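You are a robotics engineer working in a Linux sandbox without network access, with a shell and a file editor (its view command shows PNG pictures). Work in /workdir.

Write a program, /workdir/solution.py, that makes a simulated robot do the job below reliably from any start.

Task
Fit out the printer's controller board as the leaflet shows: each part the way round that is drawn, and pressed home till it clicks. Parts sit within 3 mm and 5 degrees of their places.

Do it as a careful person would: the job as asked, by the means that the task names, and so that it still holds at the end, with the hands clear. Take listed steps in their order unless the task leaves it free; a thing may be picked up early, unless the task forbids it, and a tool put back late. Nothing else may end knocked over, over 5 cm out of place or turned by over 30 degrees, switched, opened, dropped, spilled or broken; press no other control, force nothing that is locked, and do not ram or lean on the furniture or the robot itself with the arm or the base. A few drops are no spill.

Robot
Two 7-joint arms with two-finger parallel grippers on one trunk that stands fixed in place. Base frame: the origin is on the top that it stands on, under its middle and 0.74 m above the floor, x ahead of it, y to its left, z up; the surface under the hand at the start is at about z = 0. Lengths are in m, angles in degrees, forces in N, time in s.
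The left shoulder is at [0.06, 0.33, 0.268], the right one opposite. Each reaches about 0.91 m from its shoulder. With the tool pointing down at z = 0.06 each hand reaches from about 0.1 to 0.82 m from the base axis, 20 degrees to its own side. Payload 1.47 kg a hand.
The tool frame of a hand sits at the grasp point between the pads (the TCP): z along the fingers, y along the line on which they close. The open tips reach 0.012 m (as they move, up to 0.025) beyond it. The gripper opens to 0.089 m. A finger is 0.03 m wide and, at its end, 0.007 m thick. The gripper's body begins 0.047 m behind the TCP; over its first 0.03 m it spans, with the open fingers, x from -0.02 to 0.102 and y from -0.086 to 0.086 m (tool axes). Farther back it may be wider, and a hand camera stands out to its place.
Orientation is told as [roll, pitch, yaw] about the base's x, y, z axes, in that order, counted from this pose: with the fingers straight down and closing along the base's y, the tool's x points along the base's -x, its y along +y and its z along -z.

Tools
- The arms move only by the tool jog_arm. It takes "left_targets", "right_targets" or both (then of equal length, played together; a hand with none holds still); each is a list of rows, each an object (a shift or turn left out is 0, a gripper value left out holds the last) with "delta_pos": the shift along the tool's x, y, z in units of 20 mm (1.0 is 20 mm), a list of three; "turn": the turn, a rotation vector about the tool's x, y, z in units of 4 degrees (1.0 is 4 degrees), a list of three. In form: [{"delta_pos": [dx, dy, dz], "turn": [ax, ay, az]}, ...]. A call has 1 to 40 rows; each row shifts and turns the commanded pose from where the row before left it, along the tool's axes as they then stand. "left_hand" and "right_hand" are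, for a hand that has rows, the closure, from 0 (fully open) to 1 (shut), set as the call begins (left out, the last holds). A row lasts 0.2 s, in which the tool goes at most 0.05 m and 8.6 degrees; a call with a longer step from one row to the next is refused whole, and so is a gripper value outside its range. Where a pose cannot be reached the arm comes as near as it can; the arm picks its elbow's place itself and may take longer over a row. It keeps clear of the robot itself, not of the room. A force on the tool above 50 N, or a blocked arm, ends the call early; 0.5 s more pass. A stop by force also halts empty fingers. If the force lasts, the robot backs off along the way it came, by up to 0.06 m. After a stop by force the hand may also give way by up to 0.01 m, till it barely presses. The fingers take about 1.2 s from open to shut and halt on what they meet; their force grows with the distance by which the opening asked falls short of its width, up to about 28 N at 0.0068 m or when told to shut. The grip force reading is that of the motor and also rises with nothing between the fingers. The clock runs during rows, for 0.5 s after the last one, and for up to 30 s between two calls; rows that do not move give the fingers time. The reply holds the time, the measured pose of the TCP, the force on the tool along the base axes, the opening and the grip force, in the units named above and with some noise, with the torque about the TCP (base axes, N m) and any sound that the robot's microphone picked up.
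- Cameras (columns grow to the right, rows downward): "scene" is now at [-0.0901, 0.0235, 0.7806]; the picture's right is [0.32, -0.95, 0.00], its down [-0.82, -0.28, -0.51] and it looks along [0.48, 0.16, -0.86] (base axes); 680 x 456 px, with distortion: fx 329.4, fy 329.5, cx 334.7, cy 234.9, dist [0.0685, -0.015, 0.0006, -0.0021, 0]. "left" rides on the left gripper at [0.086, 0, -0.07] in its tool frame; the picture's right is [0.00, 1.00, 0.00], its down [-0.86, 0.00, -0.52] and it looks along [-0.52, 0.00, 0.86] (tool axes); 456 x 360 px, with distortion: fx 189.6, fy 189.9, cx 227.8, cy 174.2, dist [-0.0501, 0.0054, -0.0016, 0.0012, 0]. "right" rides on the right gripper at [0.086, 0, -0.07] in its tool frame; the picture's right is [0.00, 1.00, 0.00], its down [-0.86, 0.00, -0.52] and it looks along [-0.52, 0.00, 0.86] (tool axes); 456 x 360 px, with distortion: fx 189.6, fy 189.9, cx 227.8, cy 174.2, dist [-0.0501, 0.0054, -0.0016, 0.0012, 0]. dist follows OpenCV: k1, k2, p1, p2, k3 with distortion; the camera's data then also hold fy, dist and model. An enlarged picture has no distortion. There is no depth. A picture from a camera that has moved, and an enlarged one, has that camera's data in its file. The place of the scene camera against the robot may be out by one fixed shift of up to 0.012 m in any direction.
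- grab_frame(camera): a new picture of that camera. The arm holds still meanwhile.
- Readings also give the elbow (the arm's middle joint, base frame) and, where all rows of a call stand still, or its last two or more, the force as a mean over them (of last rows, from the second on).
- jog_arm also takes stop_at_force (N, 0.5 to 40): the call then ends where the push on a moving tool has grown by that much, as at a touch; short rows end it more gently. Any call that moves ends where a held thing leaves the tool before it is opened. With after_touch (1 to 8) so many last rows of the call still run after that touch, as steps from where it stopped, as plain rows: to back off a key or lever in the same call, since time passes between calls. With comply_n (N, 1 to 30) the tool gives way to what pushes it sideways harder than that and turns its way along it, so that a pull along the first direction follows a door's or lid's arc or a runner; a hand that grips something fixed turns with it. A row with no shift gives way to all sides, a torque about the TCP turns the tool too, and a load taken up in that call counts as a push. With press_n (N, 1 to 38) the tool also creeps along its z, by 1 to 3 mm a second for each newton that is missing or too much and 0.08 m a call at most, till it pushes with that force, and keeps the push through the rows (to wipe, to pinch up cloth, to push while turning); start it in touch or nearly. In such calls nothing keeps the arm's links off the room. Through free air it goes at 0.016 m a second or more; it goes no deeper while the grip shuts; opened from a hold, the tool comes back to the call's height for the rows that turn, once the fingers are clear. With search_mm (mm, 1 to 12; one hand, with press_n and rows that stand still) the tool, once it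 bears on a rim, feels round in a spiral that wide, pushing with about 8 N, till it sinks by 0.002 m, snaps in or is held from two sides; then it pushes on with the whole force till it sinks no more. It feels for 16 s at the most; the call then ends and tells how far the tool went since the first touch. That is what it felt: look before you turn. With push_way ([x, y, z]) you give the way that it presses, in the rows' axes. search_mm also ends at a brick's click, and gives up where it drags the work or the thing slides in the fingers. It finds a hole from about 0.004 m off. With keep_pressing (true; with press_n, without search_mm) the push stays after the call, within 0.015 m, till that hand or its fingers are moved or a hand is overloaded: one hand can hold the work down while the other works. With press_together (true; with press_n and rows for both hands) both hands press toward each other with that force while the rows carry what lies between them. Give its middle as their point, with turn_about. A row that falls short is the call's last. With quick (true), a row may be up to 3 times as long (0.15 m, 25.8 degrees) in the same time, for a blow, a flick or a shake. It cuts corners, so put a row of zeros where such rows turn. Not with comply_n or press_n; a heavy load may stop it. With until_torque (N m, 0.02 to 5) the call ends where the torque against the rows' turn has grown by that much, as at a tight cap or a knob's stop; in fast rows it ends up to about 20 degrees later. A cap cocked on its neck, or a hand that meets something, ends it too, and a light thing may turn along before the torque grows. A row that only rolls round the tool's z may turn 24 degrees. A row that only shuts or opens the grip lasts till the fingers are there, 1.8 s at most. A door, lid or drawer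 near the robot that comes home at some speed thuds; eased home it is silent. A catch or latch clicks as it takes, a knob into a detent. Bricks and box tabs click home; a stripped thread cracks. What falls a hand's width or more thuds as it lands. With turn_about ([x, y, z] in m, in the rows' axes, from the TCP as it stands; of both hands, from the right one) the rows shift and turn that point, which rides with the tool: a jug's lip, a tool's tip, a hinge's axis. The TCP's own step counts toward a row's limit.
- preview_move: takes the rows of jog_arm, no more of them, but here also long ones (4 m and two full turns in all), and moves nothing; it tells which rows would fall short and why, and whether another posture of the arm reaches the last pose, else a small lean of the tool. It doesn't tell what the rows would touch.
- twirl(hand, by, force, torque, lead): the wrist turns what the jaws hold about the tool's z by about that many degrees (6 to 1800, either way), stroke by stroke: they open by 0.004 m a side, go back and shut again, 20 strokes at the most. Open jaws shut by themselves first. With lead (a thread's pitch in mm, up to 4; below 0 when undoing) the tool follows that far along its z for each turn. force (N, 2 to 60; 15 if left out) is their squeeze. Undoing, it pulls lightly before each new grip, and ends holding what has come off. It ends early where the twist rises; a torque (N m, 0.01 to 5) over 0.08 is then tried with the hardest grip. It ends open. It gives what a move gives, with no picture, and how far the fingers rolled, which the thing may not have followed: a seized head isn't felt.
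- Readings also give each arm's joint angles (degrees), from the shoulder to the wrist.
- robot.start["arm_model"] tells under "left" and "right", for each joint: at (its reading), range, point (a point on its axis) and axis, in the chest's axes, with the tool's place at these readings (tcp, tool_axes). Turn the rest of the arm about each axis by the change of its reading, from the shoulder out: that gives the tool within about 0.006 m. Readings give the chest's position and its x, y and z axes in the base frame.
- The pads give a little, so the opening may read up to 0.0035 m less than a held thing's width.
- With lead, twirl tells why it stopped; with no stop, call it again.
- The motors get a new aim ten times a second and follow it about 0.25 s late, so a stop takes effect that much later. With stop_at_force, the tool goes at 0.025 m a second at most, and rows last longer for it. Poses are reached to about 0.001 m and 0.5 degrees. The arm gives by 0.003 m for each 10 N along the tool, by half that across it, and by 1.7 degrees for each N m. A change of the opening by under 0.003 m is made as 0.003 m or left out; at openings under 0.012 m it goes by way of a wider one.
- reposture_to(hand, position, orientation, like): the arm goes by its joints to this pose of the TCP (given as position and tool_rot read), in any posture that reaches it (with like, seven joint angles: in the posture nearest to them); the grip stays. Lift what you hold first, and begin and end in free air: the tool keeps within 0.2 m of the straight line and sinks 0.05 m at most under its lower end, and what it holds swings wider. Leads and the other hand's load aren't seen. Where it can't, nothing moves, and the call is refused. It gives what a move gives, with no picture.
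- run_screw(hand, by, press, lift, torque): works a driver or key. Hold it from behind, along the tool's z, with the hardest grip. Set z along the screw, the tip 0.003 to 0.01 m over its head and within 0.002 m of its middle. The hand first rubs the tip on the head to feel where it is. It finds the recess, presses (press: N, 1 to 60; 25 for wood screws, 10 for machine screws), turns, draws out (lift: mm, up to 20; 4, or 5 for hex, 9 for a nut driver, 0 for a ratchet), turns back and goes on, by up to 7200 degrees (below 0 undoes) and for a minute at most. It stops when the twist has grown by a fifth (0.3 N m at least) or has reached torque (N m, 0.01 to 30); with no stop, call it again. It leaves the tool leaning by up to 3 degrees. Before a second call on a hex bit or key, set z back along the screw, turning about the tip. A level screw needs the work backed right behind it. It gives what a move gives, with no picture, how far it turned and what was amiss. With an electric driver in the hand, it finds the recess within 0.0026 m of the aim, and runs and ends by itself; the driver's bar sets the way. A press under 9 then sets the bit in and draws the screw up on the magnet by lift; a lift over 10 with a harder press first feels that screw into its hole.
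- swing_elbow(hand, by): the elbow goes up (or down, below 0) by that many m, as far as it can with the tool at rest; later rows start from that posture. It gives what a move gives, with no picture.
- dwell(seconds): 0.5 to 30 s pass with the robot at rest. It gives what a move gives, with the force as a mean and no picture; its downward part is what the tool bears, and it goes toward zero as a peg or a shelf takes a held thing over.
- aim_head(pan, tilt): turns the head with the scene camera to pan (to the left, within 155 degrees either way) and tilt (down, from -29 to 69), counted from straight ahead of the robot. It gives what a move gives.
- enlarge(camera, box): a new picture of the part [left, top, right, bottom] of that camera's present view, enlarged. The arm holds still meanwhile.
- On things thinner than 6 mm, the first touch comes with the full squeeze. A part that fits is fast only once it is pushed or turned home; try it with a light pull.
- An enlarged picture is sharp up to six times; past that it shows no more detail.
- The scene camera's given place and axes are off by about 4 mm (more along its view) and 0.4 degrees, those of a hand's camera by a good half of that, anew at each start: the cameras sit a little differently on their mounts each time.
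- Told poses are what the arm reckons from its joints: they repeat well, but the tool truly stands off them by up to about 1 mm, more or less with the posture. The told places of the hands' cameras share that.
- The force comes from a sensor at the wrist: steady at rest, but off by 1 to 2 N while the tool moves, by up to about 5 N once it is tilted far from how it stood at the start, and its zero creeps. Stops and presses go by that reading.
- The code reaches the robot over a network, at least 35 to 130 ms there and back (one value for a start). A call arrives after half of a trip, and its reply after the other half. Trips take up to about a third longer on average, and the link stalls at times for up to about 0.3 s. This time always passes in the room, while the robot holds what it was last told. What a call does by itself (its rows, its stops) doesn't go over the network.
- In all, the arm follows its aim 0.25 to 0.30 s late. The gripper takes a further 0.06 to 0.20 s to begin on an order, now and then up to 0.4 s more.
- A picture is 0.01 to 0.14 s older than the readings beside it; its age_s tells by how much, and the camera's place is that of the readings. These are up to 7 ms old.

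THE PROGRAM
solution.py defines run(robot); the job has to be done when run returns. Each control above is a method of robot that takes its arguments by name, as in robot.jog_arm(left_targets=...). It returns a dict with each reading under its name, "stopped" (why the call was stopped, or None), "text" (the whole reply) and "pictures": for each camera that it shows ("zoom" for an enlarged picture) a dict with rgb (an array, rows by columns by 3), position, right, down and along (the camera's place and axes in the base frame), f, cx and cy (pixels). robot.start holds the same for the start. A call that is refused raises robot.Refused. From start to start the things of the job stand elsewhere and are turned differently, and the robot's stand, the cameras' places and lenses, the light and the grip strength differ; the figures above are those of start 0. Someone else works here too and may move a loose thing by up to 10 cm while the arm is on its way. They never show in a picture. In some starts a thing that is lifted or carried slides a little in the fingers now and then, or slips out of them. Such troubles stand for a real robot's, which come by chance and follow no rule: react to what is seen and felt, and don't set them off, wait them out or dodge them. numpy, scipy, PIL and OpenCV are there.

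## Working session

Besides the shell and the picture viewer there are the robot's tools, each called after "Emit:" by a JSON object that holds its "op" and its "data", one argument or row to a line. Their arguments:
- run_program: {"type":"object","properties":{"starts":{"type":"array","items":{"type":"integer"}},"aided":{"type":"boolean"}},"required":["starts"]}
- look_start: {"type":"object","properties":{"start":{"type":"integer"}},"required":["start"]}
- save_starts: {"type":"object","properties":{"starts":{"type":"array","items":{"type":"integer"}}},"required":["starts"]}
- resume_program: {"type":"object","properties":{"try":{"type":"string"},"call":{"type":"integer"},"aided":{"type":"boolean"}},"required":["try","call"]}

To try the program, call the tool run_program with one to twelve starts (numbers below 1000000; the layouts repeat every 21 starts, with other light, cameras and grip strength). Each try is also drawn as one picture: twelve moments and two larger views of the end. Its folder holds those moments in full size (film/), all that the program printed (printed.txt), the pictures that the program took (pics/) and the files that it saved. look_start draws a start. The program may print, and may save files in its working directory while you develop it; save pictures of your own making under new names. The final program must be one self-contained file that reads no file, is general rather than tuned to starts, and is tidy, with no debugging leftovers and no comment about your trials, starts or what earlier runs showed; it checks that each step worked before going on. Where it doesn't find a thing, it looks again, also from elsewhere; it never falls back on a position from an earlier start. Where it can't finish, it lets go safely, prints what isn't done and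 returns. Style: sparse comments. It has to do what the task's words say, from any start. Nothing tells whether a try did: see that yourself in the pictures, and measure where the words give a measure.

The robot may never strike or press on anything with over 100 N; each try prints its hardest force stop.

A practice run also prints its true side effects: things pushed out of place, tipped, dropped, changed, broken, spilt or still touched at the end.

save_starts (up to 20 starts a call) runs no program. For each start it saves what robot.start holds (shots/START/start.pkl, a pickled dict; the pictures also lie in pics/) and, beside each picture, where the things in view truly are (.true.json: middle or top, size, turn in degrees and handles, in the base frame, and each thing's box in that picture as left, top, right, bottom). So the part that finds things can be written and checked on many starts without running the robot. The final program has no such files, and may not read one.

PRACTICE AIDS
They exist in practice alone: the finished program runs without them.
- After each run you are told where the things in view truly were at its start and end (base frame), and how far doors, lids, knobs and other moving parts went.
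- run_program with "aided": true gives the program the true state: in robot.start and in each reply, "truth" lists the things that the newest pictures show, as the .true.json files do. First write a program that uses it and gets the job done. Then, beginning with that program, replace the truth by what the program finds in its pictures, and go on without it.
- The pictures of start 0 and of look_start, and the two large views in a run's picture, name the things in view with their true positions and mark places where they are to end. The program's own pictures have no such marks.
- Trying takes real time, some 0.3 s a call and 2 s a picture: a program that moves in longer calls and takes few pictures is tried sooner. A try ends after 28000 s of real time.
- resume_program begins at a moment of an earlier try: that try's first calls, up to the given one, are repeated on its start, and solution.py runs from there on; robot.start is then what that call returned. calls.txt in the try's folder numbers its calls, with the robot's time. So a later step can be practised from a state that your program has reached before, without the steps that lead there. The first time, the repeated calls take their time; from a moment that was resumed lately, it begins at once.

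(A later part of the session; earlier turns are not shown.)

```bash
cd /workdir; cat src/l_main.py src/i_plan.py
```

```text
# ---------------------------------------------------------------- the job

def get_ready(rig):
    """Lifts the hands, calibrates their cameras and finds the things."""
    rows = {f'{arm.hand}_targets': [{'delta_pos': [0, 0, (arm.T[2, 3] - 0.4) / 0.08]}] * 4 for arm in rig.arms}
    rig.call('jog_arm', **rows)
    for arm in rig.arms:
        arm.aim = arm.T
        arm.calibrate()
    for view in ((10, 56), (30, 50), (-15, 50)):
        if missing(rig, BOARD) or missing(rig, LEAFLET):
            survey(rig, *view)
    if missing(rig, BOARD):
        raise Trouble('the board is not to be seen')


def withdraw(rig):
    """Takes the hands out of close quarters after something went wrong."""
    for arm in sorted((arm for arm in rig.arms if arm.T[2, 3] < 0.5), key=lambda arm: bool(arm.load)):
        try:
            if not arm.load and arm.width > MM and arm.squeezes:
                arm.grip(arm.width + 0.008)
            hand, mate = (place(one.T, one.balls()) for one in (arm, arm.other))
            room = min(apart(hand, mate), arm.space().room(hand) - 0.02)
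            if room < 0.02 or room < 0.08 and arm.space().hand_room(backed(arm.T, 0.08), arm.width) > room + 0.02:
                arm.back_off(0.08)
        except Trouble:
            note('while withdrawing')  #D
            continue


def advance(rig, plan):
    """Takes the next step toward having a part on the plan's seat."""
    arm = next((arm for arm in rig.arms if arm.load), None)
    if not arm:
        return fetch(rig, plan)
    if arm.load.misses < 3 and (plan.kind.large or not arm.load.astray):
        ways = list(seatings(arm, plan.kind, plan.seat, arm.hold))
        if ways:
            return insert(arm, *min(ways, key=lambda way: effort(arm, way[1]) + rig.jitter()))
        ways = list(itertools.islice(meeting(arm, arm.load, arm.hold, plan.takes(arm.other)), 10))
        if ways:
            return hand_over(arm, *min(ways, key=lambda way: effort(arm, way[0]) + effort(arm.other, way[1].q) + 2 * way[1].grip.cost))
    return put_down(arm, plan)


def fitted(rig, kind):
    return sum(thing.kind is kind for thing in rig.on_board())


def fill(rig, kind, seat):
    """Gets one more part of this kind home, on that seat."""
    count = fitted(rig, kind)
    rig.count_troubles(0)
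    note('==', kind.name, count, 'real', int(time.time() - _D['t0']))  #D
    for _ in range(50):
        try:
            advance(rig, Plan(rig, kind, seat))
        except TROUBLES as trouble:
            note('TROUBLE', trouble, '' if isinstance(trouble, Trouble) else 'CRASH ' + __import__('traceback').format_exc())  #D
            if time.time() - _D['t0'] > 9500: raise  #D
            rig.count_troubles(rig.troubles + getattr(trouble, 'weight', 1))
            withdraw(rig)
            if rig.troubles > 16:
                raise trouble
        if fitted(rig, kind) > count:
            return
    raise Trouble(f'no {kind.name} could be fitted')


def finish(rig):
    """Lays down whatever is still held, and takes the hands away."""
    for arm in sorted(rig.arms, key=lambda arm: not arm.load):
        for _ in range(3):
            try:
                if arm.load:
                    put_down(arm, Plan(rig, arm.load.kind, None), onward=False)
                arm.park()
                break
            except TROUBLES:
                withdraw(rig)


def run(robot):
    rig = Rig(robot)
    try:
        get_ready(rig)
        for kind in STEPS:
            for seat in kind.seats:
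                fill(rig, kind, seat)
    except TROUBLES as trouble:
        print(f'Stopped: {trouble}.')
    finish(rig)
    left = [f'{kind.count - fitted(rig, kind)} {kind.name}' for kind in STEPS if fitted(rig, kind) < kind.count]
    print(f'Not fitted: {", ".join(left)}.' if left else 'All parts are fitted.')


# ---------------------------------------------------------------- planning

PAD, PLATE = 0.0145, 0.016
Grip = collections.namedtuple('Grip', 'held width cost')
Reach = collections.namedtuple('Reach', 'arm grip opening q')
Rake = collections.namedtuple('Rake', 'arm path opening on_top q')


def backed(T, by):
    return T @ pose(p=-by * Z)


def lowest(T, width):
    hand = place(T, hand_balls(width))
    return (hand[:, 2] - hand[:, 3]).min()


def effort(arm, q):
    return strain(arm.hand, q) + norm(q - arm.q) / 250


def clasp(shape, R, tip, cost):
    """The grip with the tool's axes R and the middle of its tips near a point, both in the thing's frame; None if poor."""
    pts = (np.vstack([shape.edges[:, :3], shape.faces[:, :3]]) - tip) @ R
    pts = pts[(np.abs(pts[:, 0]) < PAD) & (np.abs(pts[:, 1]) < 0.04) & (pts[:, 2] < -0.6 * MM)]
    if len(pts) < 8:
        return None
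    lo, hi = pts[:, 1].min(), pts[:, 1].max()
    sides = [pts[np.abs(pts[:, 1] - end) < 0.8 * MM][:, ::2] for end in (lo, hi)]
    patch = (np.min([side.max(0) for side in sides], 0) - np.max([side.min(0) for side in sides], 0)) / MM
    if hi - lo > 0.06 or patch.min() < 0.8 or patch.max() < 3:
        return None
    tool = pose(R, tip + R @ (0, (lo + hi) / 2, -tip_reach(hi - lo)))
    return Grip(inv(tool), hi - lo, cost + 2 - np.prod(np.minimum(patch, 12)) ** 0.5 / 6)


def best_first(grips):
    return sorted(filter(None, grips), key=lambda grip: grip.cost)


@functools.lru_cache
def top_grips(kind):
    """Grips from above, with which a part can be fitted."""
    grips = []
    for top, yaw, aside in itertools.product(kind.tops, range(0, 360, 30 if kind is PILLAR else 90), (0, 0.007, -0.007)):
        R = rot(2, yaw) @ DOWN
        if not (kind is CARD and yaw % 180 or kind is BRIDGE and aside):
            grips.append(clasp(kind.shape, R, top * Z + aside * R[:, 0], abs(aside) * 120))
    return best_first(grips)


def tip_height(thing, at):
    """How low the finger tips may go, and how low they need go, to take a loose thing at that place."""
    pts = apply(thing.T, thing.shape.edges[:, :3])
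    height = pts[norm((pts - at)[:, :2]) < 0.04, 2]
    return max(height.min(), thing.level or 0) + np.clip(0.25 * np.ptp(height) - 0.001, 0.0003, 0.0025), height.max() - 0.02


def around(thing, things):
    return Space('left', [other for other in things if other is not thing], np.zeros((0, 4)), [thing.middle])


def thin(thing):
    return thing.kind is CARD and thing.lies_flat


def pinches(card):
    """Grips for a card that lies flat. The fingers' ends would ride up over it; their corners get a hold on its long edges."""
    grips, width = [], card.shape.hi[0] - card.shape.lo[0]
    for yaw, tilt, along in itertools.product((-90, 90), (-40, -20, 20, 40), (0.007, 0.016, 0.024)):
        R = rot(2, heading(card.T) + yaw) @ DOWN @ rot(1, tilt)
        tool = pose(R, apply(card.T, along * Z) - R @ (-0.013 * np.sign(tilt), 0, tip_reach(width)))
        tool = shifted(tool, (card.level - lowest(tool, width)) * Z)
        grips.append(Grip(inv(tool) @ card.T, width, abs(tilt) / 30 + abs(along - 0.016) * 60))
    return best_first(grips)


def free_grips(thing, others=()):
    """Grips for a thing however it lies, each as deep as the things around it allow."""
    T, shape, space, grips, lines = thing.T, thing.shape, around(thing, others), [], []
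    if thin(thing):
        return [grip for grip in pinches(thing) if fits(space, T @ inv(grip.held), grip.width, 0.006)]
    large = thing.kind.large
    for axis in np.swapaxes(thing.kind.alike[:, :3, :3], 1, 2).reshape(-1, 3) @ T[:3, :3].T:
        lines += [way for way in (axis, -axis) if abs(way[2]) < 0.75 and all(way @ line < 0.99 for line in lines)]
    asides = np.array([0, 20, -20, 42, -42, 70, -70] if large else range(-18, 19, 6)) * MM
    for across, tilt, aside in itertools.product(lines, (0, 15, -15, 30, -30, 45, -45), asides):
        down = unit(across * across[2] - Z)
        R = np.c_[np.cross(across, down), across, down] @ rot(1, tilt)
        tip = thing.middle + aside * (T[:3, 0] if large else np.cross(across, down))
        floor, enough = tip_height(thing, tip)
        tip += down * (max(floor + PLATE * abs(R[2, 0]), enough) - tip[2]) / down[2]
        for short in np.arange(0, 0.022, 0.0015):
            cost = np.degrees(np.arccos(min(-R[2, 2], 1))) / 15 + abs(aside) * 40 + short * 100
            grip = clasp(shape, T[:3, :3].T @ R, apply(inv(T), tip - short * R[:, 2]), cost)
            if fits(space, T @ inv(grip.held), grip.width, 0.006) if grip else not large:
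                grips.append(grip)
                break
    return best_first(grips)


def fits(space, T, width, play):
    """Whether the hand has room at T to close from this play onto this width."""
    return lowest(T, width) > -0.5 * MM and min(space.hand_room(T, w, table=False) for w in (width, width + play)) > 0


def low_grips(thing):
    """Grips for a thing that does not stand upright, which leave its top free for the other hand."""
    T, kind = thing.T, thing.kind
    if kind.large or thin(thing):
        return [grip for grip in free_grips(thing) if beside(grip, top_grips(kind))]
    tip = thing.middle + T[:3, 2] * (kind.waist - PLATE - kind.shape.middle[2])
    tip[2] = max(tip_height(thing, tip))
    tools = T[:3, :3].T @ rot(2, np.degrees(np.arctan2(T[1, 2], T[0, 2])) + np.array([0, 180])) @ DOWN
    return best_first(clasp(kind.shape, R, apply(inv(T), tip), 0) for R in tools if abs(R[2, 0]) > 0.9)


def beside(grip, takes):
    """Those of the grips for the other hand that this grip leaves room for."""
    giving = place(inv(grip.held), np.vstack([hand_balls(grip.width), hand_balls(grip.width + 0.008)]))
    return [take for take in takes if min(apart(place(backed(inv(take.held), by), hand_balls(take.width + 0.008)), giving)
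                                          for by in (0, 0.02, 0.05)) > 0.3 * MM]


def upright(T):
    return T[2, 2] > 0.9


@functools.lru_cache
def stands(kind):
    """The ways in which a part can be laid down, each with whether it can then be taken up for good."""
    rests = [rest @ alike for rest in kind.rests for alike in kind.alike]
    return [(rest, upright(rest) or bool(low_grips(Thing(kind, rest)))) for rest in rests]


def layings(kind, grip, onward=True):
    """The ways (rest, pose when let go) to lay a part down from this grip. It may be let go a little askew or high."""
    ways, most = [], 3 if kind.large else 20 if onward else 60
    for rest in (rest for rest, handy in stands(kind) if handy or not onward):
        down = (rest @ inv(grip.held))[:3, 2]
        lean, mid = np.degrees(np.arccos(np.clip(-down[2], -1, 1))), apply(rest, kind.shape.middle)
        askew = Rotation.from_rotvec(unit(np.cross(Z, down)) * np.clip(lean - 40, 0, most), degrees=True).as_matrix()
        freed = pose(askew, mid) @ shifted(rest, -mid)
        drop = max(-lowest(freed @ inv(grip.held), grip.width + 0.008), 0)
        if lean < 43 + most and drop < (0.007 if onward else 0.02):
            ways.append((lean + drop / MM + 30 * kind.large * (not upright(rest)), rest, shifted(freed, drop * Z)))
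    return [way[1:] for way in sorted(ways, key=lambda way: way[0])]


def approach(space, T, width, rise, table=True, way=None):
    """Poses from T back along the tool's axis, or another way, if the hand is clear at all of them."""
    path = shifted(T, np.linspace(0, rise, 5)[:, None] * (-T[:3, 2] if way is None else way))
    room = space.hand_room(path, width, table)
    return path[::2] if room[0] > 0 and room[1:].min() > 0.001 and room[-1] > 0.008 else None


def reach(arm, thing, grip, T=None):
    """How the arm comes at a thing on the table (or at T, where it will lie) for this grip; None if it can't."""
    space, tool = arm.space(thing), (thing.T if T is None else T) @ inv(grip.held)
    failures = sum(gap(tool, other) < 0.01 and angle(tool, other) < 10 for other in arm.rig.tried)
    if failures > 1 or norm(tool[:3, 3] - SHOULDER[arm.hand]) > 0.98 or T is None and not fits(space, tool, grip.width, 0):
        return None
    for play in (0.012, 0.007, 0.004)[thin(thing):]:
        path = approach(space, tool, grip.width + play + 0.002, 0.105, table=False)
        if path is not None:
            qs, cost = space.stance(path, arm.q, grip.width), grip.cost + 1 - 80 * play + 3 * failures
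            return None if qs is None else Reach(arm, grip._replace(cost=cost), grip.width + play, qs[-1])
    return None


def strokes(rig, thing):
    """Shifts that bring a hemmed-in thing to where it can be gripped, with their costs."""
    board, mid, laid = rig.board, thing.middle, Thing(thing.kind, thing.flattened(0))
    others = [other for other in rig.things if other is not thing]
    space, found = Space('left', others, np.zeros((0, 4)), rig.area), []
    grips = free_grips(Thing(thing.kind, shifted(laid.T, 0.5 * X - mid * (1, 1, 0))))[:12]
    body = apply(thing.T, np.vstack([thing.shape.rough.edges[:, :3], thing.shape.rough.faces[:, :3]]))
    body[:, 2] = np.maximum(body[:, 2], thing.foot[2] + 1.15 * MM)
    slack = 0.4 * MM - min(clearance(others, body).min(), 0)
    for way in rot(2, heading(board.T) + np.arange(0, 360, 15))[:, :, 0]:
        shifts = np.arange(0.008, 0.1, 0.004)[:, None] * way
        beyond = overhang(board, mid + shifts)
        fall = (mid[2] > DECK) * np.select([beyond > 0.008, beyond > -0.012], [2, 9])
        ends = shifted(spun(laid.T, laid.shape, (0, 20, -20))[:, None], shifts + np.outer(DECK * (beyond < 0) + 0.003, Z))
        handy = np.mean([space.hand_room(ends @ inv(grip.held), grip.width + 0.01, False) > 0.003 for grip in grips], (0, 1))
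        blocked = np.maximum.accumulate(ramp(-clearance(others, body + shifts[:, None]).min(1), slack, slack + MM))
        outward = -np.minimum(space.inside(mid + shifts), 0)
        cost = norm(shifts) / 0.03 + 10 * np.exp(-8 * handy) + fall + 10 * blocked + outward / 0.01
        found.append((cost.min() + rig.rng.normal(0, 0.3 + 0.1 * rig.troubles), shifts[cost.argmin()]))
    return sorted(found, key=lambda stroke: stroke[0])


def cast(balls, pts, way):
    """How far sets of balls can go along a way till they touch one of the points."""
    to = pts - balls[..., None, :3]
    along = to @ way
    slack = balls[..., 3:] ** 2 - norm(to) ** 2 + along ** 2
    return np.where(slack > 0, along - np.sqrt(np.abs(slack)), 1).min((-1, -2))


def toes(rig, thing, shift, width, on_top, count=150):
    """Tool poses, with their costs, from which the lowest finger tip can slide a thing by that shift."""
    rng, mid, way = rig.rng, thing.middle, -Z if on_top else unit(shift)
    pts = apply(thing.T, np.vstack([thing.shape.rough.edges[::2, :3], thing.shape.rough.faces[::2, :3]]))
    floor, top = pts[:, 2].min(), pts[:, 2].max()
    tilts = np.c_[rng.choice((7, 16, 28) if width else (0, 0, 16), count), rng.choice((0, 0, 20, 40), count)] * rng.choice((-1, 1), (count, 2))
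    R = rot(2, np.degrees(np.arctan2(shift[1], shift[0])) + rng.choice(range(0, 360, 15 if on_top else 90), count))
    R = R @ DOWN @ rot(0, tilts[:, 0]) @ rot(1, tilts[:, 1])
    tips = hand_balls(width)[hand_balls(width)[:, 3] < 0.01]
    balls = place(pose(R), tips)
    soles = balls[..., :3] - balls[..., 3:] * Z
    weight = np.exp((soles[..., 2:].min(1, keepdims=True) - soles[..., 2:]) / 0.0003)
    aside = np.cross(way, rng.normal(0, 0.25 * thing.shape.radius, (count, 3))) * (1, 1, 0)
    height = top if on_top else floor + 0.0006 + (top - floor - 0.002) * rng.random((count, 1)) ** 2
    T = pose(R, mid * (1, 1, 0) + height * Z + aside - (weight * soles).sum(1) / weight.sum(1) - 0.06 * way)
    ahead = cast(place(T, tips), pts, way)
    T = shifted(T, (ahead[:, None] - 0.003 * (not on_top)) * way)
    path = shifted(T, np.linspace(0, shift, int(norm(shift) / 0.008) + 2)[:, None])
    room = around(thing, rig.things).hand_room(path, width, False).min(0)
    cost = np.abs(tilts).sum(1) / 30 + norm(aside) / 0.004 + 0.5 * bool(width) - np.minimum(room, 0.002) / 0.001
    cost += 2 * (thing.lies_flat != on_top) + (0 if on_top else (height[:, 0] - floor) / 0.005)
    clear = (room > 0.0004) & (np.abs(ahead - 0.06) < (0.003 if on_top and thing.lies_flat else 0.04))
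    return zip(cost[clear], T[clear])


def raking(rig, thing):
    """How a finger tip can slide a hemmed-in thing into the open, pressing on it or pushing from behind; None if it can't."""
    options = [(cost + more, T, shift, width, on_top) for cost, shift in strokes(rig, thing)[:8]
               for width, on_top in itertools.product((0, 0.045, OPEN), (True, False))
               for more, T in sorted(toes(rig, thing, shift, width, on_top), key=lambda toe: toe[0])[:3]]
    for _, T, shift, width, on_top in sorted(options, key=lambda option: option[0])[:40]:
        over = shifted(T, 0.03 * Z)
        path = np.array([backed(over, 0.08), over, T, shifted(T, shift), shifted(over, shift + 0.05 * Z)])
        for arm in rig.arms:
            space = arm.space(thing)
            qs = space.stance(path, arm.q, width) if space.hand_room(path, width, False).min() > 0 else None
            if qs is not None:
                note('raking', _, 'width', width * 1000, 'top', on_top, 'tilt', np.degrees(np.arccos(min(-T[2, 2], 1))), shift * 1000)  #D
                return Rake(arm, path, width, on_top, qs[0])
    return None


def seatings(arm, kind, seat, grip):
    """Yields the ways (pose of the part, posture over it) in which the arm can bring a part home in this grip."""
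    space, square = arm.space(), grip.held[2, 2] < -0.96 and norm(inv(grip.held)[:2, 3]) < 0.015
    for T in arm.rig.board.T @ seat @ kind.alike:
        tool = T @ inv(grip.held)
        path = approach(space, tool, grip.width + 0.003, kind.travel + 0.07, way=Z) if square else None
        qs = None if path is None else space.stance(path, arm.q, grip.width)
        if qs is not None:
            yield T, qs[-1]


def open_spots(rig, spots, cost, *ignored):
    """The best few of these places on the table, by their cost and the room around them, with that room."""
    things = [thing for thing in rig.things if thing not in ignored and thing.base not in rig.arms]
    room = Space('left', things, np.vstack([column_balls(hand) for hand in HANDS]), rig.area).room
    room = np.min([room(np.c_[spots + z * Z, np.zeros(len(spots))][:, None], False) for z in (0.01, 0.1)], 0)
    chosen = []
    for i in np.argsort(cost - np.minimum(room, 0.085) + rig.rng.normal(0, 0.002 + 0.005 * rig.troubles, len(cost))):
        if len(chosen) < 12 and all(norm(spots[i] - p) > 0.05 for p, _ in chosen):
            chosen.append((spots[i], room[i]))
    return chosen


def meeting(giver, thing, grip, takes):
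    """Yields where the other arm can take the part over, in one of the given grips: (giver's posture, Reach)."""
    taker, shape, takes = giver.other, thing.shape, beside(grip, takes)
    if not takes:
        return
    spaces = giver.space(thing), taker.space(thing)
    body, inward = hand_balls(0.03)[:len(BODY)], -np.sign(SHOULDER[giver.hand][1])
    spots = grid(np.arange(0.3, 0.6, 0.03), np.arange(-0.15, 0.16, 0.03), [0])
    for spot, room in open_spots(giver.rig, spots, 0.3 * norm(spots - 0.42 * X), thing)[:5]:
        for ahead, roll in itertools.product((-0.2, -0.7, 0.3), (0, 20, -20)):
            aims = unit(np.array([[ahead, inward, -1], [ahead, -inward, -1]])) @ rot(0, roll)
            R = Rotation.align_vectors([*aims, Z], [grip.held[2, :3], -Z, grip.held[0, :3]], (1, 1, 0.01))[0].as_matrix()
            T = pose(R, spot + ((0.13 if room > 0.04 else 0.18) + 0.12 * thing.kind.large) * Z - R @ shape.middle)
            path = approach(spaces[0], T @ inv(grip.held), grip.width + 0.008, 0.09)
            qs = None if path is None or spaces[0].hand_room(path[0], 0.04) < 0.025 else spaces[0].stance(path, giver.q, grip.width)
            if qs is None:
                continue
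            space = taker.space(thing)
            space.balls = np.vstack([space.balls, arm_balls(giver.hand, qs[0]) + (0, 0, 0, 0.01), place(path[0], body)])
            for take in takes[:4]:
                way = approach(space, T @ inv(take.held), take.width + 0.008, 0.07)
                ts = None if way is None or spaces[1].hand_room(way[0], 0.04) < 0.025 else space.stance(way, taker.q, take.width)
                if ts is not None:
                    yield qs[0], Reach(taker, take, take.width + 0.008, ts[-1])


class Plan:
    """The choices for bringing a part of one kind to one seat."""

    def __init__(self, rig, kind, seat):
        self.rig, self.kind, self.seat = rig, kind, seat
        self.takes, self.known = functools.lru_cache(self.takes), {}

    def takes(self, arm):
        """The grips in which this arm can fit the part; their cost includes its strain in doing so."""
        grips = []
        for grip in top_grips(self.kind):
            strains = [strain(arm.hand, q) for _, q in itertools.islice(seatings(arm, self.kind, self.seat, grip), 2)]
            grips.append(strains and grip._replace(cost=grip.cost + 0.6 * min(strains)))
        return best_first(grips)

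    def recall(self, key, work):
        """The result of some work, which is done only once for each key."""
        key = tuple(part.round(3).tobytes() if isinstance(part, np.ndarray) else part for part in key)
            self.known[key] = work()

    def last_pick(self, thing, laid=None):
        """The best pick of the thing, as it lies or will be laid, from which it gets to the seat without being put down."""
        T, arms = thing.T if laid is None else laid, self.rig.arms
        if upright(T):
            return next(self.ranked(thing, [(arm, grip) for arm in arms for grip in self.takes(arm)], laid), None)

        def passes(way):
            return self.recall((way.arm, way.grip.held), lambda: any(meeting(way.arm, thing, way.grip, self.takes(way.arm.other))))

        grips = self.recall((T[2],), lambda: low_grips(Thing(self.kind, T)))
        options = [(arm, grip._replace(cost=grip.cost + self.takes(arm.other)[0].cost))
                   for grip in grips for arm in arms if self.takes(arm.other)]
        return next(filter(passes, self.ranked(thing, options, laid)), None)

    def ranked(self, thing, options, T=None):
        """Yields the ways to come at the thing for these arms and grips, the better ones first."""
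        ways = filter(None, (reach(arm, thing, grip, T) for arm, grip in sorted(options, key=lambda option: option[1].cost)))
        while some := list(itertools.islice(ways, 8)):
            yield from sorted(some, key=lambda way: way.grip.cost + 0.6 * effort(way.arm, way.q) + self.rig.jitter())

    def lay_by(self, arm, thing, grip, onward=True):
        """Where to lay the thing, held in this grip, so that it can go on to the seat: (rest, pose, Reach); or None."""
        spots = self.rig.bare
        far = np.array([norm((spots - SHOULDER[hand])[:, :2]) for hand in HANDS])
        cost = 0.15 * norm(spots - 0.36 * X) + 0.5 * np.maximum(far.max(0) - 0.58, 0.28 - far.min(0)).clip(0)
        spots = [spot for spot, room in open_spots(self.rig, spots, cost, thing) if room > 0.02 + thing.shape.radius]
        for (rest, freed), spot in itertools.product(layings(self.kind, grip, onward)[:2], spots):
            for turn in flat(spot[0], spot[1], self.rig.rng.permutation(np.arange(0, 360, 45))):
                way = reach(arm, thing, grip, turn @ freed)
                if way and (not onward or self.last_pick(thing, turn @ rest)):
                    return turn @ rest, turn @ freed, way
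        return None

    def pick(self, things):
        """Which of the things to take up, and how: for good if that can be done, else to lay it somewhere handier."""
        for thing in things:
            way = self.last_pick(thing) if self.kind.large or not thing.astray else None
            if way:
                return thing, way
        grips = functools.lru_cache(lambda thing: free_grips(thing, self.rig.things))
        for onward, thing in itertools.product((True, False), things):
            options = [(arm, grip) for grip in grips(thing) if layings(self.kind, grip, onward) for arm in self.rig.arms]
            for way in itertools.islice(self.ranked(thing, options), 8):
                if self.lay_by(way.arm, thing, way.grip, onward):
                    return thing, way
        return things[0], None
```

```bash
cd /workdir; cat src/h_find.py; cat build.py; cat fk.sh
```

```text
# ---------------------------------------------------------------- finding things

def missing(rig, kind):
    return kind.count - len(rig.all(kind))


def taken(rig, point, margin):
    """Whether a place on the table lies on or beside a known thing or the robot's feet."""
    if min(norm((point - foot)[:2]) for foot in (*SHOULDER.values(), np.zeros(3))) < 0.058 + margin:
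        return True
    for thing in rig.things:
        for T, lo, hi in boxes_of(thing):
            local = apply(inv(T), point)
            if norm(local - np.clip(local, lo, hi)) < margin:
                return True
    return False


def losses(rig, thing):
    """How often such a thing has been expected at this place in vain."""
    return sum(other.kind is thing.kind and norm((other.middle - thing.middle)[:2]) < 0.015 for other in rig.phantoms)


def spot(rig, pic, at, radius, vague=False):
    """Takes note of the missing things that the picture shows within radius of a place."""
    for kind in (LEAFLET, BOARD, BRIDGE, HOLDER):
        if missing(rig, kind) and (vague or kind is not LEAFLET):
            mark, T, _ = sweep(pic, kind, at, radius)
            note('sweep', kind.name, mark, T[:3, 3] * 1000 if T is not None else '')  #D
            if mark > 0.6:
                thing = Thing(kind, T, vague=vague)
                rig.things.append(thing)
                pic.blockers[thing] = kind.shape, T
                if kind is HOLDER and missing(rig, CARD):
                    rig.things.append(Thing(CARD, T @ CARD_SLOT, thing, vague=True))
    finds = []
    for kind in STEPS:
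        if missing(rig, kind) and not kind.large and kind is not CARD:
            places = [p for p in hints(pic, kind, at, radius)[:150] if p[0] > -0.04 and not taken(rig, p + 0.008 * Z, 0.002)]
            finds += [(*locate(pic, kind, p, 0.012, kind.usual if vague else kind.rests), kind)
                      for p in places[:50 if kind is PILLAR else missing(rig, kind) + 7]]
    for mark, T, _, kind in sorted(finds, key=lambda find: -find[0]):
        thing = Thing(kind, T, vague=vague)
        if mark > 0.3: note('find', kind.name, mark, thing.middle * 1000, missing(rig, kind), taken(rig, thing.middle, 0.003), v=2)  #D
        mark -= 0.3 * losses(rig, thing)
        if mark > 0.5 and missing(rig, kind) and not taken(rig, thing.middle, 0.003):
            thing.mark = mark  #D
            rig.things.append(thing)
    for thing in rig.things:
        thing.settle()


def bare_places(rig, pic):
    """Places amid the parts where the picture shows nothing but the table."""
    spots = grid(np.arange(0.1, 0.62, 0.015), np.arange(-0.4, 0.4, 0.015), [0])
    patch = disc_of_shifts(0.025, 0.005)
    spots = spots[pic.shows(spots) & pic.framed(spots, 60)]
    u, v = np.moveaxis(pic.project(spots[:, None] + patch), -1, 0).astype(int)
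    tones = np.log(pic.rgb[v.clip(0, pic.size[1] - 1), u.clip(0, pic.size[0] - 1)] + 5.0)
    tone, even = np.median(tones, 1), np.ptp(tones, axis=1).max(1) < 0.3
    amid = np.min([norm(spots - thing.middle) for thing in rig.things if thing.kind is not LEAFLET], 0)
    table = np.median(tone[even & (amid < 0.1)], 0)
    return spots[even & (amid < 0.2) & (np.ptp(tone - table, axis=1) < 0.12) & (np.abs(tone - table).max(1) < 0.45)]


def work_places(rig):
    """Places on the table where a part might lie."""
    spots = grid(np.arange(0, 0.95, 0.04), np.arange(-0.9, 0.9, 0.04), [0])
    near = np.min([norm(spots - p * (1, 1, 0)) for p in rig.area], 0) < 0.18
    return np.array([p for p in spots[near] if not taken(rig, p + 0.005 * Z, 0.015)])


def survey(rig, pan=10, tilt=56):
    """Looks the table over with the head's camera."""
    for arm in rig.arms:
        arm.park()
    rig.call('aim_head', pan=pan, tilt=tilt)
    pic = rig.overview('scene')
    keep('overview', pic)  #D
    spot(rig, pic, np.array([0.4, 0.05, 0]), 0.65, vague=True)
    if rig.all(BOARD):
        rig.extent = rig.area
        rig.bare, places = bare_places(rig, pic), work_places(rig)
        rig.unseen = places[~np.all([pic.shows(places + 0.015 * way, 10) for way in (X, Y, -X, -Y)], 0)]
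    return pic


def vantage(rig, point, distance, yaws=np.arange(0, 360, 30)):
    """Brings a hand to where its camera faces the point from that distance; returns the arm, or None if neither can."""
    options = []
    for arm in rig.arms:
        space, outward = arm.space(), unit(np.cross(point - SHOULDER[arm.hand], Z))
        for lean, yaw in itertools.product((0, 25), yaws):
            R = Rotation.from_rotvec(lean * outward, degrees=True).as_matrix() @ rot(2, yaw) @ DOWN
            T = pose(R, point - R @ apply(arm.mount, distance * Z))
            steep = -(T @ arm.mount)[2, 2]
            qs = space.stance([T], arm.q, OPEN) if steep > 0.6 and space.hand_room(T, OPEN) > 0.03 else None
            if qs is not None:
                options.append((effort(arm, qs[0]) - 3 * steep + rig.jitter(), arm, qs[0]))
    if not options:
        return None
    _, arm, q = min(options, key=lambda option: option[0])
    arm.travel(q)
    arm.grip(OPEN)
    return arm


def unblocked(rig, pic, kind):
    """The picture as a view of a fallen thing: a large one lies on top of the others, a small one among them."""
    return pic.of(*rig.things) if kind.large else pic.novel()


def suspects(rig, pic, kind, at):
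    """Where a fallen thing may lie near a place, on the table or on a large thing; the likeliest first."""
    half, view = 0.15 if kind.large else 0.05, unblocked(rig, pic, kind)
    tiles = list(disc_of_shifts(0.3 - half, 2 * half) + at)
    for thing in rig.things:
        sides = [spaced(lo, hi, 1.4 * half) for lo, hi in zip(thing.shape.lo[:2], thing.shape.hi)]
        tiles += list(apply(thing.T, grid(*sides, LEDGES.get(thing.kind, ()))))
    finds = []
    for tile in (tile for tile in tiles if view.framed(tile, -half / view.pixel(tile))):
        for T in comb(view, kind, tile, half, 2):
            mark, T, seen = refine(view, kind.bulk.rough, T, doubt((3, 3, 0.5), (10, 10, 10)))
            finds.append((likeness(view, kind, T) + 0.1 * mark * seen, Thing(kind, T, level=tile[2])))
    seen, chosen = [thing.middle for thing in rig.all(kind)], []
    for _, thing in sorted(finds, key=lambda find: -find[0]):
        if len(chosen) < 10 and thing.middle[0] > -0.08 and all(norm(np.cross(thing.middle - p, unit(p - view.eye))) > 0.011 for p in seen):
            seen.append(thing.middle)
            thing.T = tumble(view, kind.bulk, [thing.T])[0]
            far = norm((thing.middle - rig.last_seen.get(kind, at))[:2]) / 0.4
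            chosen.append((likeness(view, kind, thing.T) / (1 + far ** 2), thing))
    chosen.sort(key=lambda find: -find[0] / (1 + losses(rig, find[1])))
    note('suspects', kind.name, *[(round(float(m), 2), (t.middle * 1000).astype(int).tolist()) for m, t in chosen[:4]])  #D
    return [thing for mark, thing in chosen if mark > 0.03]


def overhang(board, pts):
    return (np.abs(apply(inv(board.T), pts)) - board.shape.hi)[..., :2].max(-1)


def fallen(rig, kind, T):
    """A thing that was measured at T, put flat on the table or the board if it nearly is."""
    thing = Thing(kind, max(T @ flat(0, 0, np.arange(360)), key=lambda T: T[2, 0]) if kind is PILLAR else T, level=None)
    ground = DECK * (thing.middle[2] > DECK - 0.006 and overhang(rig.board, thing.middle) < 0 and not kind.large)
    rest = thing.flattened(ground)
    if angle(rest, thing.T) < 7 and thing.middle[2] < apply(rest, kind.shape.middle)[2] + 0.004:
        return Thing(kind, rest, level=ground)
    return Thing(kind, shifted(T, max(-thing.foot[2], 0) * Z), level=None)


def examine(rig, suspect):
    """Looks at a suspect from two sides; if it is a missing thing, takes note of how it lies."""
    kind, pics, yaws = suspect.kind, [], np.arange(0, 360, 30)
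    rig.phantoms.append(suspect)
    for _ in range(2):
        arm = vantage(rig, suspect.middle, 0.19 + kind.shape.radius, yaws)
        if arm:
            pics.append(unblocked(rig, arm.look(suspect.middle, kind.shape.radius + 0.035), kind))
            yaws = heading(arm.T) + np.array([60, 90, 120, -60, -90, -120])
            keep('examine ' + kind.name, pics[-1], T0=suspect.T, level=suspect.level, truth=_D['truth'])  #D
    mark, T = gauge([pics[0], pics[-1]], kind, suspect.foot) if pics else (0, suspect.T)
    thing = fallen(rig, kind, T)
    gaps = clearance(rig.things, apply(thing.T, thing.shape.rough.faces[:, :3]))
    mark *= 1.2 if thing.lies_flat else 0.5 if gaps.min() > 0.005 else 1
    note('examine', kind.name, mark, thing.middle * 1000, 'up', thing.T[2, :3], 'level', thing.level, 'buried', np.mean(gaps < -MM), 'gap', gaps.min() * 1000, [(t['name'], t['centre'], t['tilt']) for t in _D['truth'] if norm(np.array(t['centre']) - thing.middle) < 0.02])  #D
    show('examine %.2f' % mark, [(pic, kind.shape, T) for pic in pics])  #D
    if mark > (0.19 if rig.troubles < Absence.weight else 0.1) and np.mean(gaps < -MM) < 0.25:
        rig.things.append(thing)
        rig.phantoms.remove(suspect)


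def search(rig, kind):
    """Looks for a missing thing with the hands' cameras: first where the view was blocked or it was lost, then all over."""
    count, lost = missing(rig, kind), kind in rig.last_seen
    lead, rig.lead = rig.lead, None
    if lead and lead.kind is kind and losses(rig, lead) < 2:
        examine(rig, lead)
    for view in range(14 * (missing(rig, kind) == count)):
        if not len(rig.unseen):
            survey(rig, *rig.rng.uniform((-10, 48), (30, 64)))
            if view or not len(rig.unseen):
                rig.unseen = work_places(rig)
        if missing(rig, kind) < count:
            return
        crowd = (norm(rig.unseen[:, None] - rig.unseen) < 0.15).sum(1)
        at = rig.unseen[np.argmax(crowd / (0.05 + norm(rig.unseen - rig.last_seen[kind])) if lost else crowd)]
        rig.unseen = rig.unseen[norm(rig.unseen - at) > 0.07]
        note('search', kind.name, at * 1000, len(rig.unseen))  #D
        arm = vantage(rig, at, 0.33)
        if not arm:
            continue
        pic = rig.overview(arm.hand)
        keep('search', pic, at=at, truth=_D['truth'])  #D
        rig.unseen = rig.unseen[~pic.shows(rig.unseen, 20) | (norm(rig.unseen - at) > 0.25)]
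        if lost or rig.troubles > 3:
            if pic.framed(rig.board.middle, 40):
                follow_up(rig, pic, rig.board, 0.02)
            for suspect in suspects(rig, pic, kind, at)[:3]:
                if missing(rig, kind) == count:
                    examine(rig, suspect)
        spot(rig, pic, at, 0.3)
    if missing(rig, kind) == count:
        raise Absence(f'no {kind.name} is to be seen')
import glob,sys,re
src=''.join(open(f).read() for f in sorted(glob.glob('/workdir/src/*.py')))
dev=open('/workdir/devhead.py').read()
open('/workdir/core.py','w').write(src+dev)
if len(sys.argv)>1:
    if sys.argv[1]=='final':
        out=''.join(l for l in src.splitlines(True) if not l.rstrip().endswith('#D'))
    else:
        out=src+dev+''.join(open(f).read() for f in sys.argv[1:] if f!='dev')
    open('/workdir/solution.py','w').write(out)
#!/bin/sh
echo "$@" | tr ' ' '\n' | OMP_NUM_THREADS=1 xargs -P2 -I{} sh -c 'python fake.py {} 2>&1 | tail -4'
```

```bash
cd /workdir; cat src/g_rig.py
```

```text
# ---------------------------------------------------------------- the robot

class Trouble(Exception):
    """A step did not go as planned."""
    weight = 1


class Absence(Trouble):
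    """A long search found nothing."""
    weight = 9


class Refusal(Trouble):
    """The robot refused a call."""


# A computation that comes up empty counts as a trouble, too.
TROUBLES = Trouble, ValueError, IndexError


def camera_pose(data):
    return pose(Rotation.from_matrix(np.transpose([data['right'], data['down'], data['along']])).as_matrix(), data['position'])


class Arm:
    """One arm with its hand and camera. It is the base of the thing that it holds.

    The tool follows its commanded pose (aim) in steps of about a millimetre, so moves are reckoned from the aim.
    """

    def __init__(self, rig, hand):
        self.rig, self.hand, self.holds_at = rig, hand, 0.0
        self.aim, self.rest, self.barred = self.T, PARK, []
        self.mount = inv(self.T) @ camera_pose(rig.read['pictures'][hand])

    def reading(self, name):
        return np.array(self.rig.read[f'{self.hand}_{name}'], float)

    @property
    def T(self):
        return pose(Rotation.from_euler('xyz', self.reading('tool_rot'), degrees=True).as_matrix() @ DOWN, self.reading('position'))

    @property
    def q(self):
        return self.reading('joint angles')

    @property
    def width(self):
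        return float(self.reading('width'))

    @property
    def squeezes(self):
        return self.reading('grip_force') > 3

    @property
    def force(self):
        return self.reading('contact_force')

    @property
    def other(self):
        return next(arm for arm in self.rig.arms if arm is not self)

    @property
    def load(self):
        return next((thing for thing in self.rig.things if thing.base is self), None)

    @property
    def hold(self):
        return Grip(self.load.own, self.holds_at, 0.0)

    def balls(self):
        """Balls that cover the hand and its load, in the tool's frame."""
        load = [place(self.load.own, load_balls(self.load.shape))] if self.load else []
        return np.vstack([hand_balls(self.width), *load])

    def space(self, *ignored, other=None):
        """The room of this arm, without the given things, and with the other arm parked or in the given posture."""
        mate, other = self.other.hand, self.other.rest if other is None else other
        hand = place(forward(mate, other), hand_balls(self.other.width)[::2])
        things = [thing for thing in self.rig.things if thing not in ignored and thing.base not in self.rig.arms]
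        load = self.other.load
        if load and load.kind.large and load not in ignored:
            hand = place(forward(mate, other), self.other.balls())
        balls = np.vstack([column_balls(mate), arm_balls(mate, other), hand])
        # The robot keeps its arms well off each other's shoulder.
        balls[:len(COLUMN) + len(LINKS[1]), 3] += 0 if self.rig.troubles % 2 else 0.015
        return Space(self.hand, things, balls, self.rig.area, self.barred)

    def command(self, tool, aim, **args):
        """Makes a move that is to end at this aim; returns why it stopped early, if it did."""
        reply = self.rig.call(tool, **args)
        stopped = reply['stopped']
        self.aim = self.T if stopped or any('out of reach' in key for key in reply) else aim
        if stopped and 'left the tool' in stopped:
            self.rig.call('dwell', seconds=0.8)
        for arm in self.rig.arms:
            if arm.load and (arm.width < 0.4 * arm.holds_at or not arm.squeezes):
                raise self.rig.lose(arm.load, 'slipped out of the fingers')
        return stopped

    def jog(self, path=(), still=1, width=None, **options):
        poses = [self.aim, *path]
        steps = [inv(a) @ b for a, b in zip(poses, path)]
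        rows = [{'delta_pos': (T[:3, 3] / 0.02).tolist(),
                 'turn': (Rotation.from_matrix(T[:3, :3]).as_rotvec(degrees=True) / 4).tolist()} for T in steps]
        if width is not None:
            options[f'{self.hand}_hand'] = float(np.clip(1 - width / OPEN, 0, 1))
        return self.command('jog_arm', poses[-1], **{f'{self.hand}_targets': rows + [{}] * still}, **options)

    def move(self, T, step=0.025, **options):
        n = int(np.clip(np.ceil(max(gap(self.aim, T) / step, angle(self.aim, T) / 6)), 1, 37))
        return self.jog(between(self.aim, T, np.arange(1, n + 1) / n), **options)

    def toward(self, T, **options):
        """A straight move through free air, as far as the arm gets."""
        stopped = self.move(T, **options)
        if stopped and 'left the tool' in stopped:
            stopped = self.move(T, **options)
        if stopped:
            self.barred.append(self.q)
            raise Trouble(stopped)

    def go(self, T, tolerance=1.3, **options):
        """A straight move through free air, corrected if the tool is not within tolerance (mm) of the pose."""
        for _ in range(3):
            self.toward(T, **options)
            if gap(self.T, T) < tolerance * MM and angle(self.T, T) < 0.3 + 0.5 * tolerance:
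                return
            note('resync', diff(T, self.T), v=2)  #D
            self.aim = self.T
        if gap(self.T, T) > (tolerance + 2) * MM:
            self.barred.append(self.q)
            raise Trouble('a pose is out of reach')

    def feel(self, T, step, force):
        """A slow straight move that ends at a touch; returns whether it touched."""
        way = unit((T - self.aim)[:3, 3])
        stopped = self.move(T, step, stop_at_force=force)
        if stopped and 'line' in stopped:
            self.aim = shifted(T, way * ((self.T - T)[:3, 3] @ way))
        return bool(stopped)

    def back_off(self, by):
        self.toward(backed(self.T, by), still=0)

    def grip(self, width):
        self.jog(width=width)

    def bear(self, force, zero):
        """Leans on what the tool touches so that it pushes back straight up with that force, allowing for the arm's give."""
        J, more = jacobian(self.hand, frames(self.hand, self.q)), force * Z - (self.force - zero)
        give = J @ J[:3].T @ more / 900 + np.r_[more * (0.13, 0.13, 0.26) * MM, 0, 0, 0]
        T = pose(Rotation.from_rotvec(-give[3:]).as_matrix() @ self.aim[:3, :3], self.aim[:3, 3] - give[:3])
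        return self.move(T, step=0.003, still=2)

    def rock(self, about, by):
        """Tips the tool to and fro about the x and the y axis of a frame, without lifting it."""
        tips = [pose(rot(axis, side * by)) for axis in (0, 1) for side in (1, 1, 0, -1, -1, 0)]
        return self.jog([about @ tip @ inv(about) @ self.aim for tip in tips], still=2)

    def relax(self):
        self.move(self.T, step=0.005)

    def reposture(self, q):
        """A straight move of the joints; returns whether the robot took it on."""
        T = forward(self.hand, q)
        turn = Rotation.from_matrix(T[:3, :3] @ DOWN).as_euler('xyz', degrees=True)
        try:
            stopped = self.command('reposture_to', T, hand=self.hand, position=T[:3, 3].tolist(),
                                   orientation=turn.tolist(), like=q.tolist())
        except Refusal:
            note('refused', self.hand[0], self.q, q)  #D
            return False
        note('rep', self.hand[0], q, 'off', np.abs(self.q - q).max(), T[:3, 3] * 1000, v=2)  #D
        if stopped:
            raise Trouble(stopped)
        return True

    def edge_on(self, q):
        """Gets part of the way along a move of the joints that the robot refuses as a whole."""
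        step = q - self.q
        while np.abs(step).max() > 20:
            step = step / 2
            if self.reposture(self.q + step):
                return
        note('trace', step)  #D
        stopped = self.jog(forward(self.hand, self.q + np.linspace(0, step, 13)[1:]), stop_at_force=10)
        if stopped:
            raise Trouble(stopped)

    def wend(self, q):
        """Goes to a posture by a clear way, and finds a new one where the robot refuses a leg or strays from it."""
        refused = []
        for _ in range(14):
            way = 0 < len(refused) < 3 and self.route(q, refused) or self.route(q)
            if not way:
                break
            for stop in [stop for a, b in zip([self.q, *way], way) for stop in legs(self.hand, a, b)]:
                if not self.reposture(stop):
                    refused.append((self.q, stop))
                    if len(refused) > 2:
                        self.edge_on(stop)
                    break
                if np.abs(self.q - stop).max() > 30:
                    break
            if np.abs(self.q - q).max() <= 30 and gap(self.T, forward(self.hand, q)) < 0.015 and angle(self.T, forward(self.hand, q)) < 4:
                return
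        raise Trouble('there is no clear way for the arm')

    def route(self, q, shunned=()):
        balls, space = self.balls(), self.space(other=self.other.q)
        tips = [[x, 0, 0.012, self.width / 2 + 0.016] for x in (-0.006, 0.006)]
        find = functools.partial(space.route, self.q, q, np.vstack([balls[balls[:, 3] > 0.01], tips]), self.rig.rng, shunned)
        low = self.load and find(low=True)
        return low if low or self.load and shunned else find() or find(margin=0.014)

    def travel(self, q):
        """Goes to a posture; the other arm parks first if it is empty and in the way."""
        mate = self.other
        if not mate.load and not mate.parked():
            there = np.vstack([arm_balls(self.hand, q), place(forward(self.hand, q), self.balls())])
            if apart(there, np.vstack([arm_balls(mate.hand, mate.q), place(mate.T, mate.balls())])) < 0.2 or not self.route(q):
                mate.park()
        self.barred.append(q)
        self.wend(q)
        self.barred.pop()

    def parked(self):
        return np.abs(self.q - self.rest)[:6].max() < 15

    def park(self):
        """Goes to rest; the other arm does so first if its hand is beside this one's upper arm."""
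        mate = self.other
        crowded = not self.parked() and apart(place(mate.T, mate.balls()), arm_balls(self.hand, self.q)[:7]) < 0.08
        for arm in (mate, self)[not crowded:]:
            if not arm.parked():
                arm.wend(np.r_[arm.rest[:6], np.clip(arm.q[6], -120, 120)])

    def look(self, point, reach):
        """An enlarged picture of all within reach of a point."""
        lens = self.rig.lenses[self.hand]
        size = np.array(lens['rgb'].shape[1::-1])
        c = apply(inv(self.T @ self.mount), point)
        uv = c[:2] / max(c[2], 0.02)
        half = size * np.clip(reach / max(c[2], 0.02) * lens['f'] / size[1], 1 / 12, 0.49)
        centre = np.clip(uv * (1 + lens['dist'][0] * min(uv @ uv, 2)) * lens['f'] + (lens['cx'], lens['cy']), half, size - half)
        return self.rig.zoom(self.hand, np.r_[centre - half, centre + half])

    def calibrate(self):
        """Finds where the camera sits on the hand, from the edges of the fingers; if need be, against other backgrounds."""
        finds = []
        for turn in (0, 45, -90):
            if turn:
                self.toward(self.T @ pose(rot(2, turn)))
            views = []
            for width in (0.06, 0.02):
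                self.jog(still=5, width=width)
                pic = self.look(apply(self.T, 0.01 * Z), width / 2 + 0.024).of(self)
                views.append((pic, fingers(round(self.width, 4))))
            pic, shape = views[1]
            mid, shifts = apply(self.T, shape.middle), disc_of_shifts(0.007, 0.0007) @ pic.T[:3, :3].T
            for farther in np.arange(-9, 10, 3) * MM:
                T = slide(pic.window(mid, 0.05, 0.5 * MM), shape, shifted(self.T, farther * unit(mid - pic.eye)), shifts)[1]
                for slack in (1.5, 0.7):
                    T, found = fit(views, T, doubt((3, 3, 3), (0.25, 0.25, 0.25)), slack * MM, self.T)
                finds.append((found, inv(T) @ self.T @ self.mount))
            found, mount = max(finds, key=lambda find: find[0])
            note('mount', self.hand, diff(self.mount, mount), np.array([f[0] * 10 for f in finds]), found)  #D
            if found > 0.8:
                break
        # The fingers' rounded edges make them look nearer than they are.
        self.mount = shifted(mount, 1.5 * MM * unit(mount[:3, 3] - 0.02 * Z))


class Rig:
    """The robot, and what is known of the things around it."""

    def __init__(self, robot):
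        self.robot, self.read, self.things = robot, dict(robot.start), []
        self.lenses, self.rng = dict(robot.start['pictures']), np.random.default_rng(0)
        self.arms = [Arm(self, hand) for hand in HANDS]
        self.extent = [*SHOULDER.values(), *(arm.T[:3, 3] for arm in self.arms)]
        self.bare, self.unseen = np.zeros((2, 0, 3))
        self.skews, self.phantoms, self.tried, self.last_seen, self.lead = [], [], [], {}, None
        self.clicks = self.troubles = 0

    def call(self, tool, **args):
        try:
            reply = getattr(self.robot, tool)(**args)
        except self.robot.Refused as refusal:
            raise Refusal(f'{tool} was refused: {refusal}')
        self.read.update(reply)
        trace(self, tool, args, reply)  #D
        self.clicks += any(sound in str(reply.get('heard')) for sound in ('snap', 'click'))
        return reply

    def lose(self, thing, how):
        """Forgets where a thing is, so that it is sought anew; returns the trouble to raise."""
        if thing.proven or thing.misses and thing.kind not in self.last_seen:
            self.last_seen[thing.kind] = thing.middle * (1, 1, 0)
        if not thing.proven:
            self.phantoms.append(thing)
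        self.lead = thing if thing.astray and not thing.base else None
        self.unseen = self.last_seen[thing.kind] + disc_of_shifts(0.12, 0.04) if thing.kind in self.last_seen else self.unseen[:0]
        self.things = [other for other in self.things if thing not in (other, other.base)]
        return Trouble(f'the {thing.kind.name} {how}')

    def count_troubles(self, count):
        """The more has gone wrong with the part in hand, the more the choices are varied."""
        self.troubles = count
        if not count:
            self.tried.clear()
        for arm in self.arms:
            arm.rest = PARK_ASIDE if count % 4 > 1 else PARK
            if count % 4 == 0:
                arm.barred.clear()

    def jitter(self):
        return 0.5 * self.troubles * self.rng.random()

    def all(self, kind):
        return [thing for thing in self.things if thing.kind is kind]

    @property
    def board(self):
        return self.all(BOARD)[0]

    def on_board(self):
        return [thing for thing in self.things if thing.base and thing.base in self.all(BOARD)]

    @property
    def skew(self):
        """By how much the head's camera misplaces things on the table."""
        return np.mean(self.skews, 0) if self.skews else np.zeros(3)

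    @property
    def area(self):
        """Points that span the work area."""
        return self.extent + [thing.middle for thing in self.things if thing.kind is not LEAFLET]

    def zoom(self, camera, box):
        data = self.call('enlarge', camera=camera, box=[int(v) for v in box])['pictures']['zoom']
        T = shifted(camera_pose(data), self.skew)
        blockers = {thing: (thing.shape, thing.T) for thing in self.things if thing.kind is not CARD}
        balls = [np.array(FOOT + MAST[:3]) * MM * (1, 1, 1, 0.7)]
        for arm in self.arms:
            blockers[arm] = fingers(round(arm.width, 4)), arm.T
            hand, links = hand_balls(arm.width), arm_balls(arm.hand, arm.q)
            if arm.hand == camera:
                T, hand, links = arm.T @ arm.mount, hand[len(BODY):], links[:12]
            balls += [column_balls(arm.hand), place(arm.T, hand[hand[:, 3] > 0.01]), links]
        return Picture(np.ascontiguousarray(data['rgb']), data['f'], (data['cx'], data['cy']), T, blockers, np.vstack(balls))

    def overview(self, camera):
        """The view of a camera, enlarged three times; of a hand's camera, only what lies beyond the gripper."""
        size = np.array(self.lenses[camera]['rgb'].shape[1::-1])
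        tiles = grid(range(3), range(3 if camera == 'scene' else 2)) * size * 0.325
        return stitch([self.zoom(camera, np.r_[corner, corner + size * 0.35]) for corner in tiles])
```

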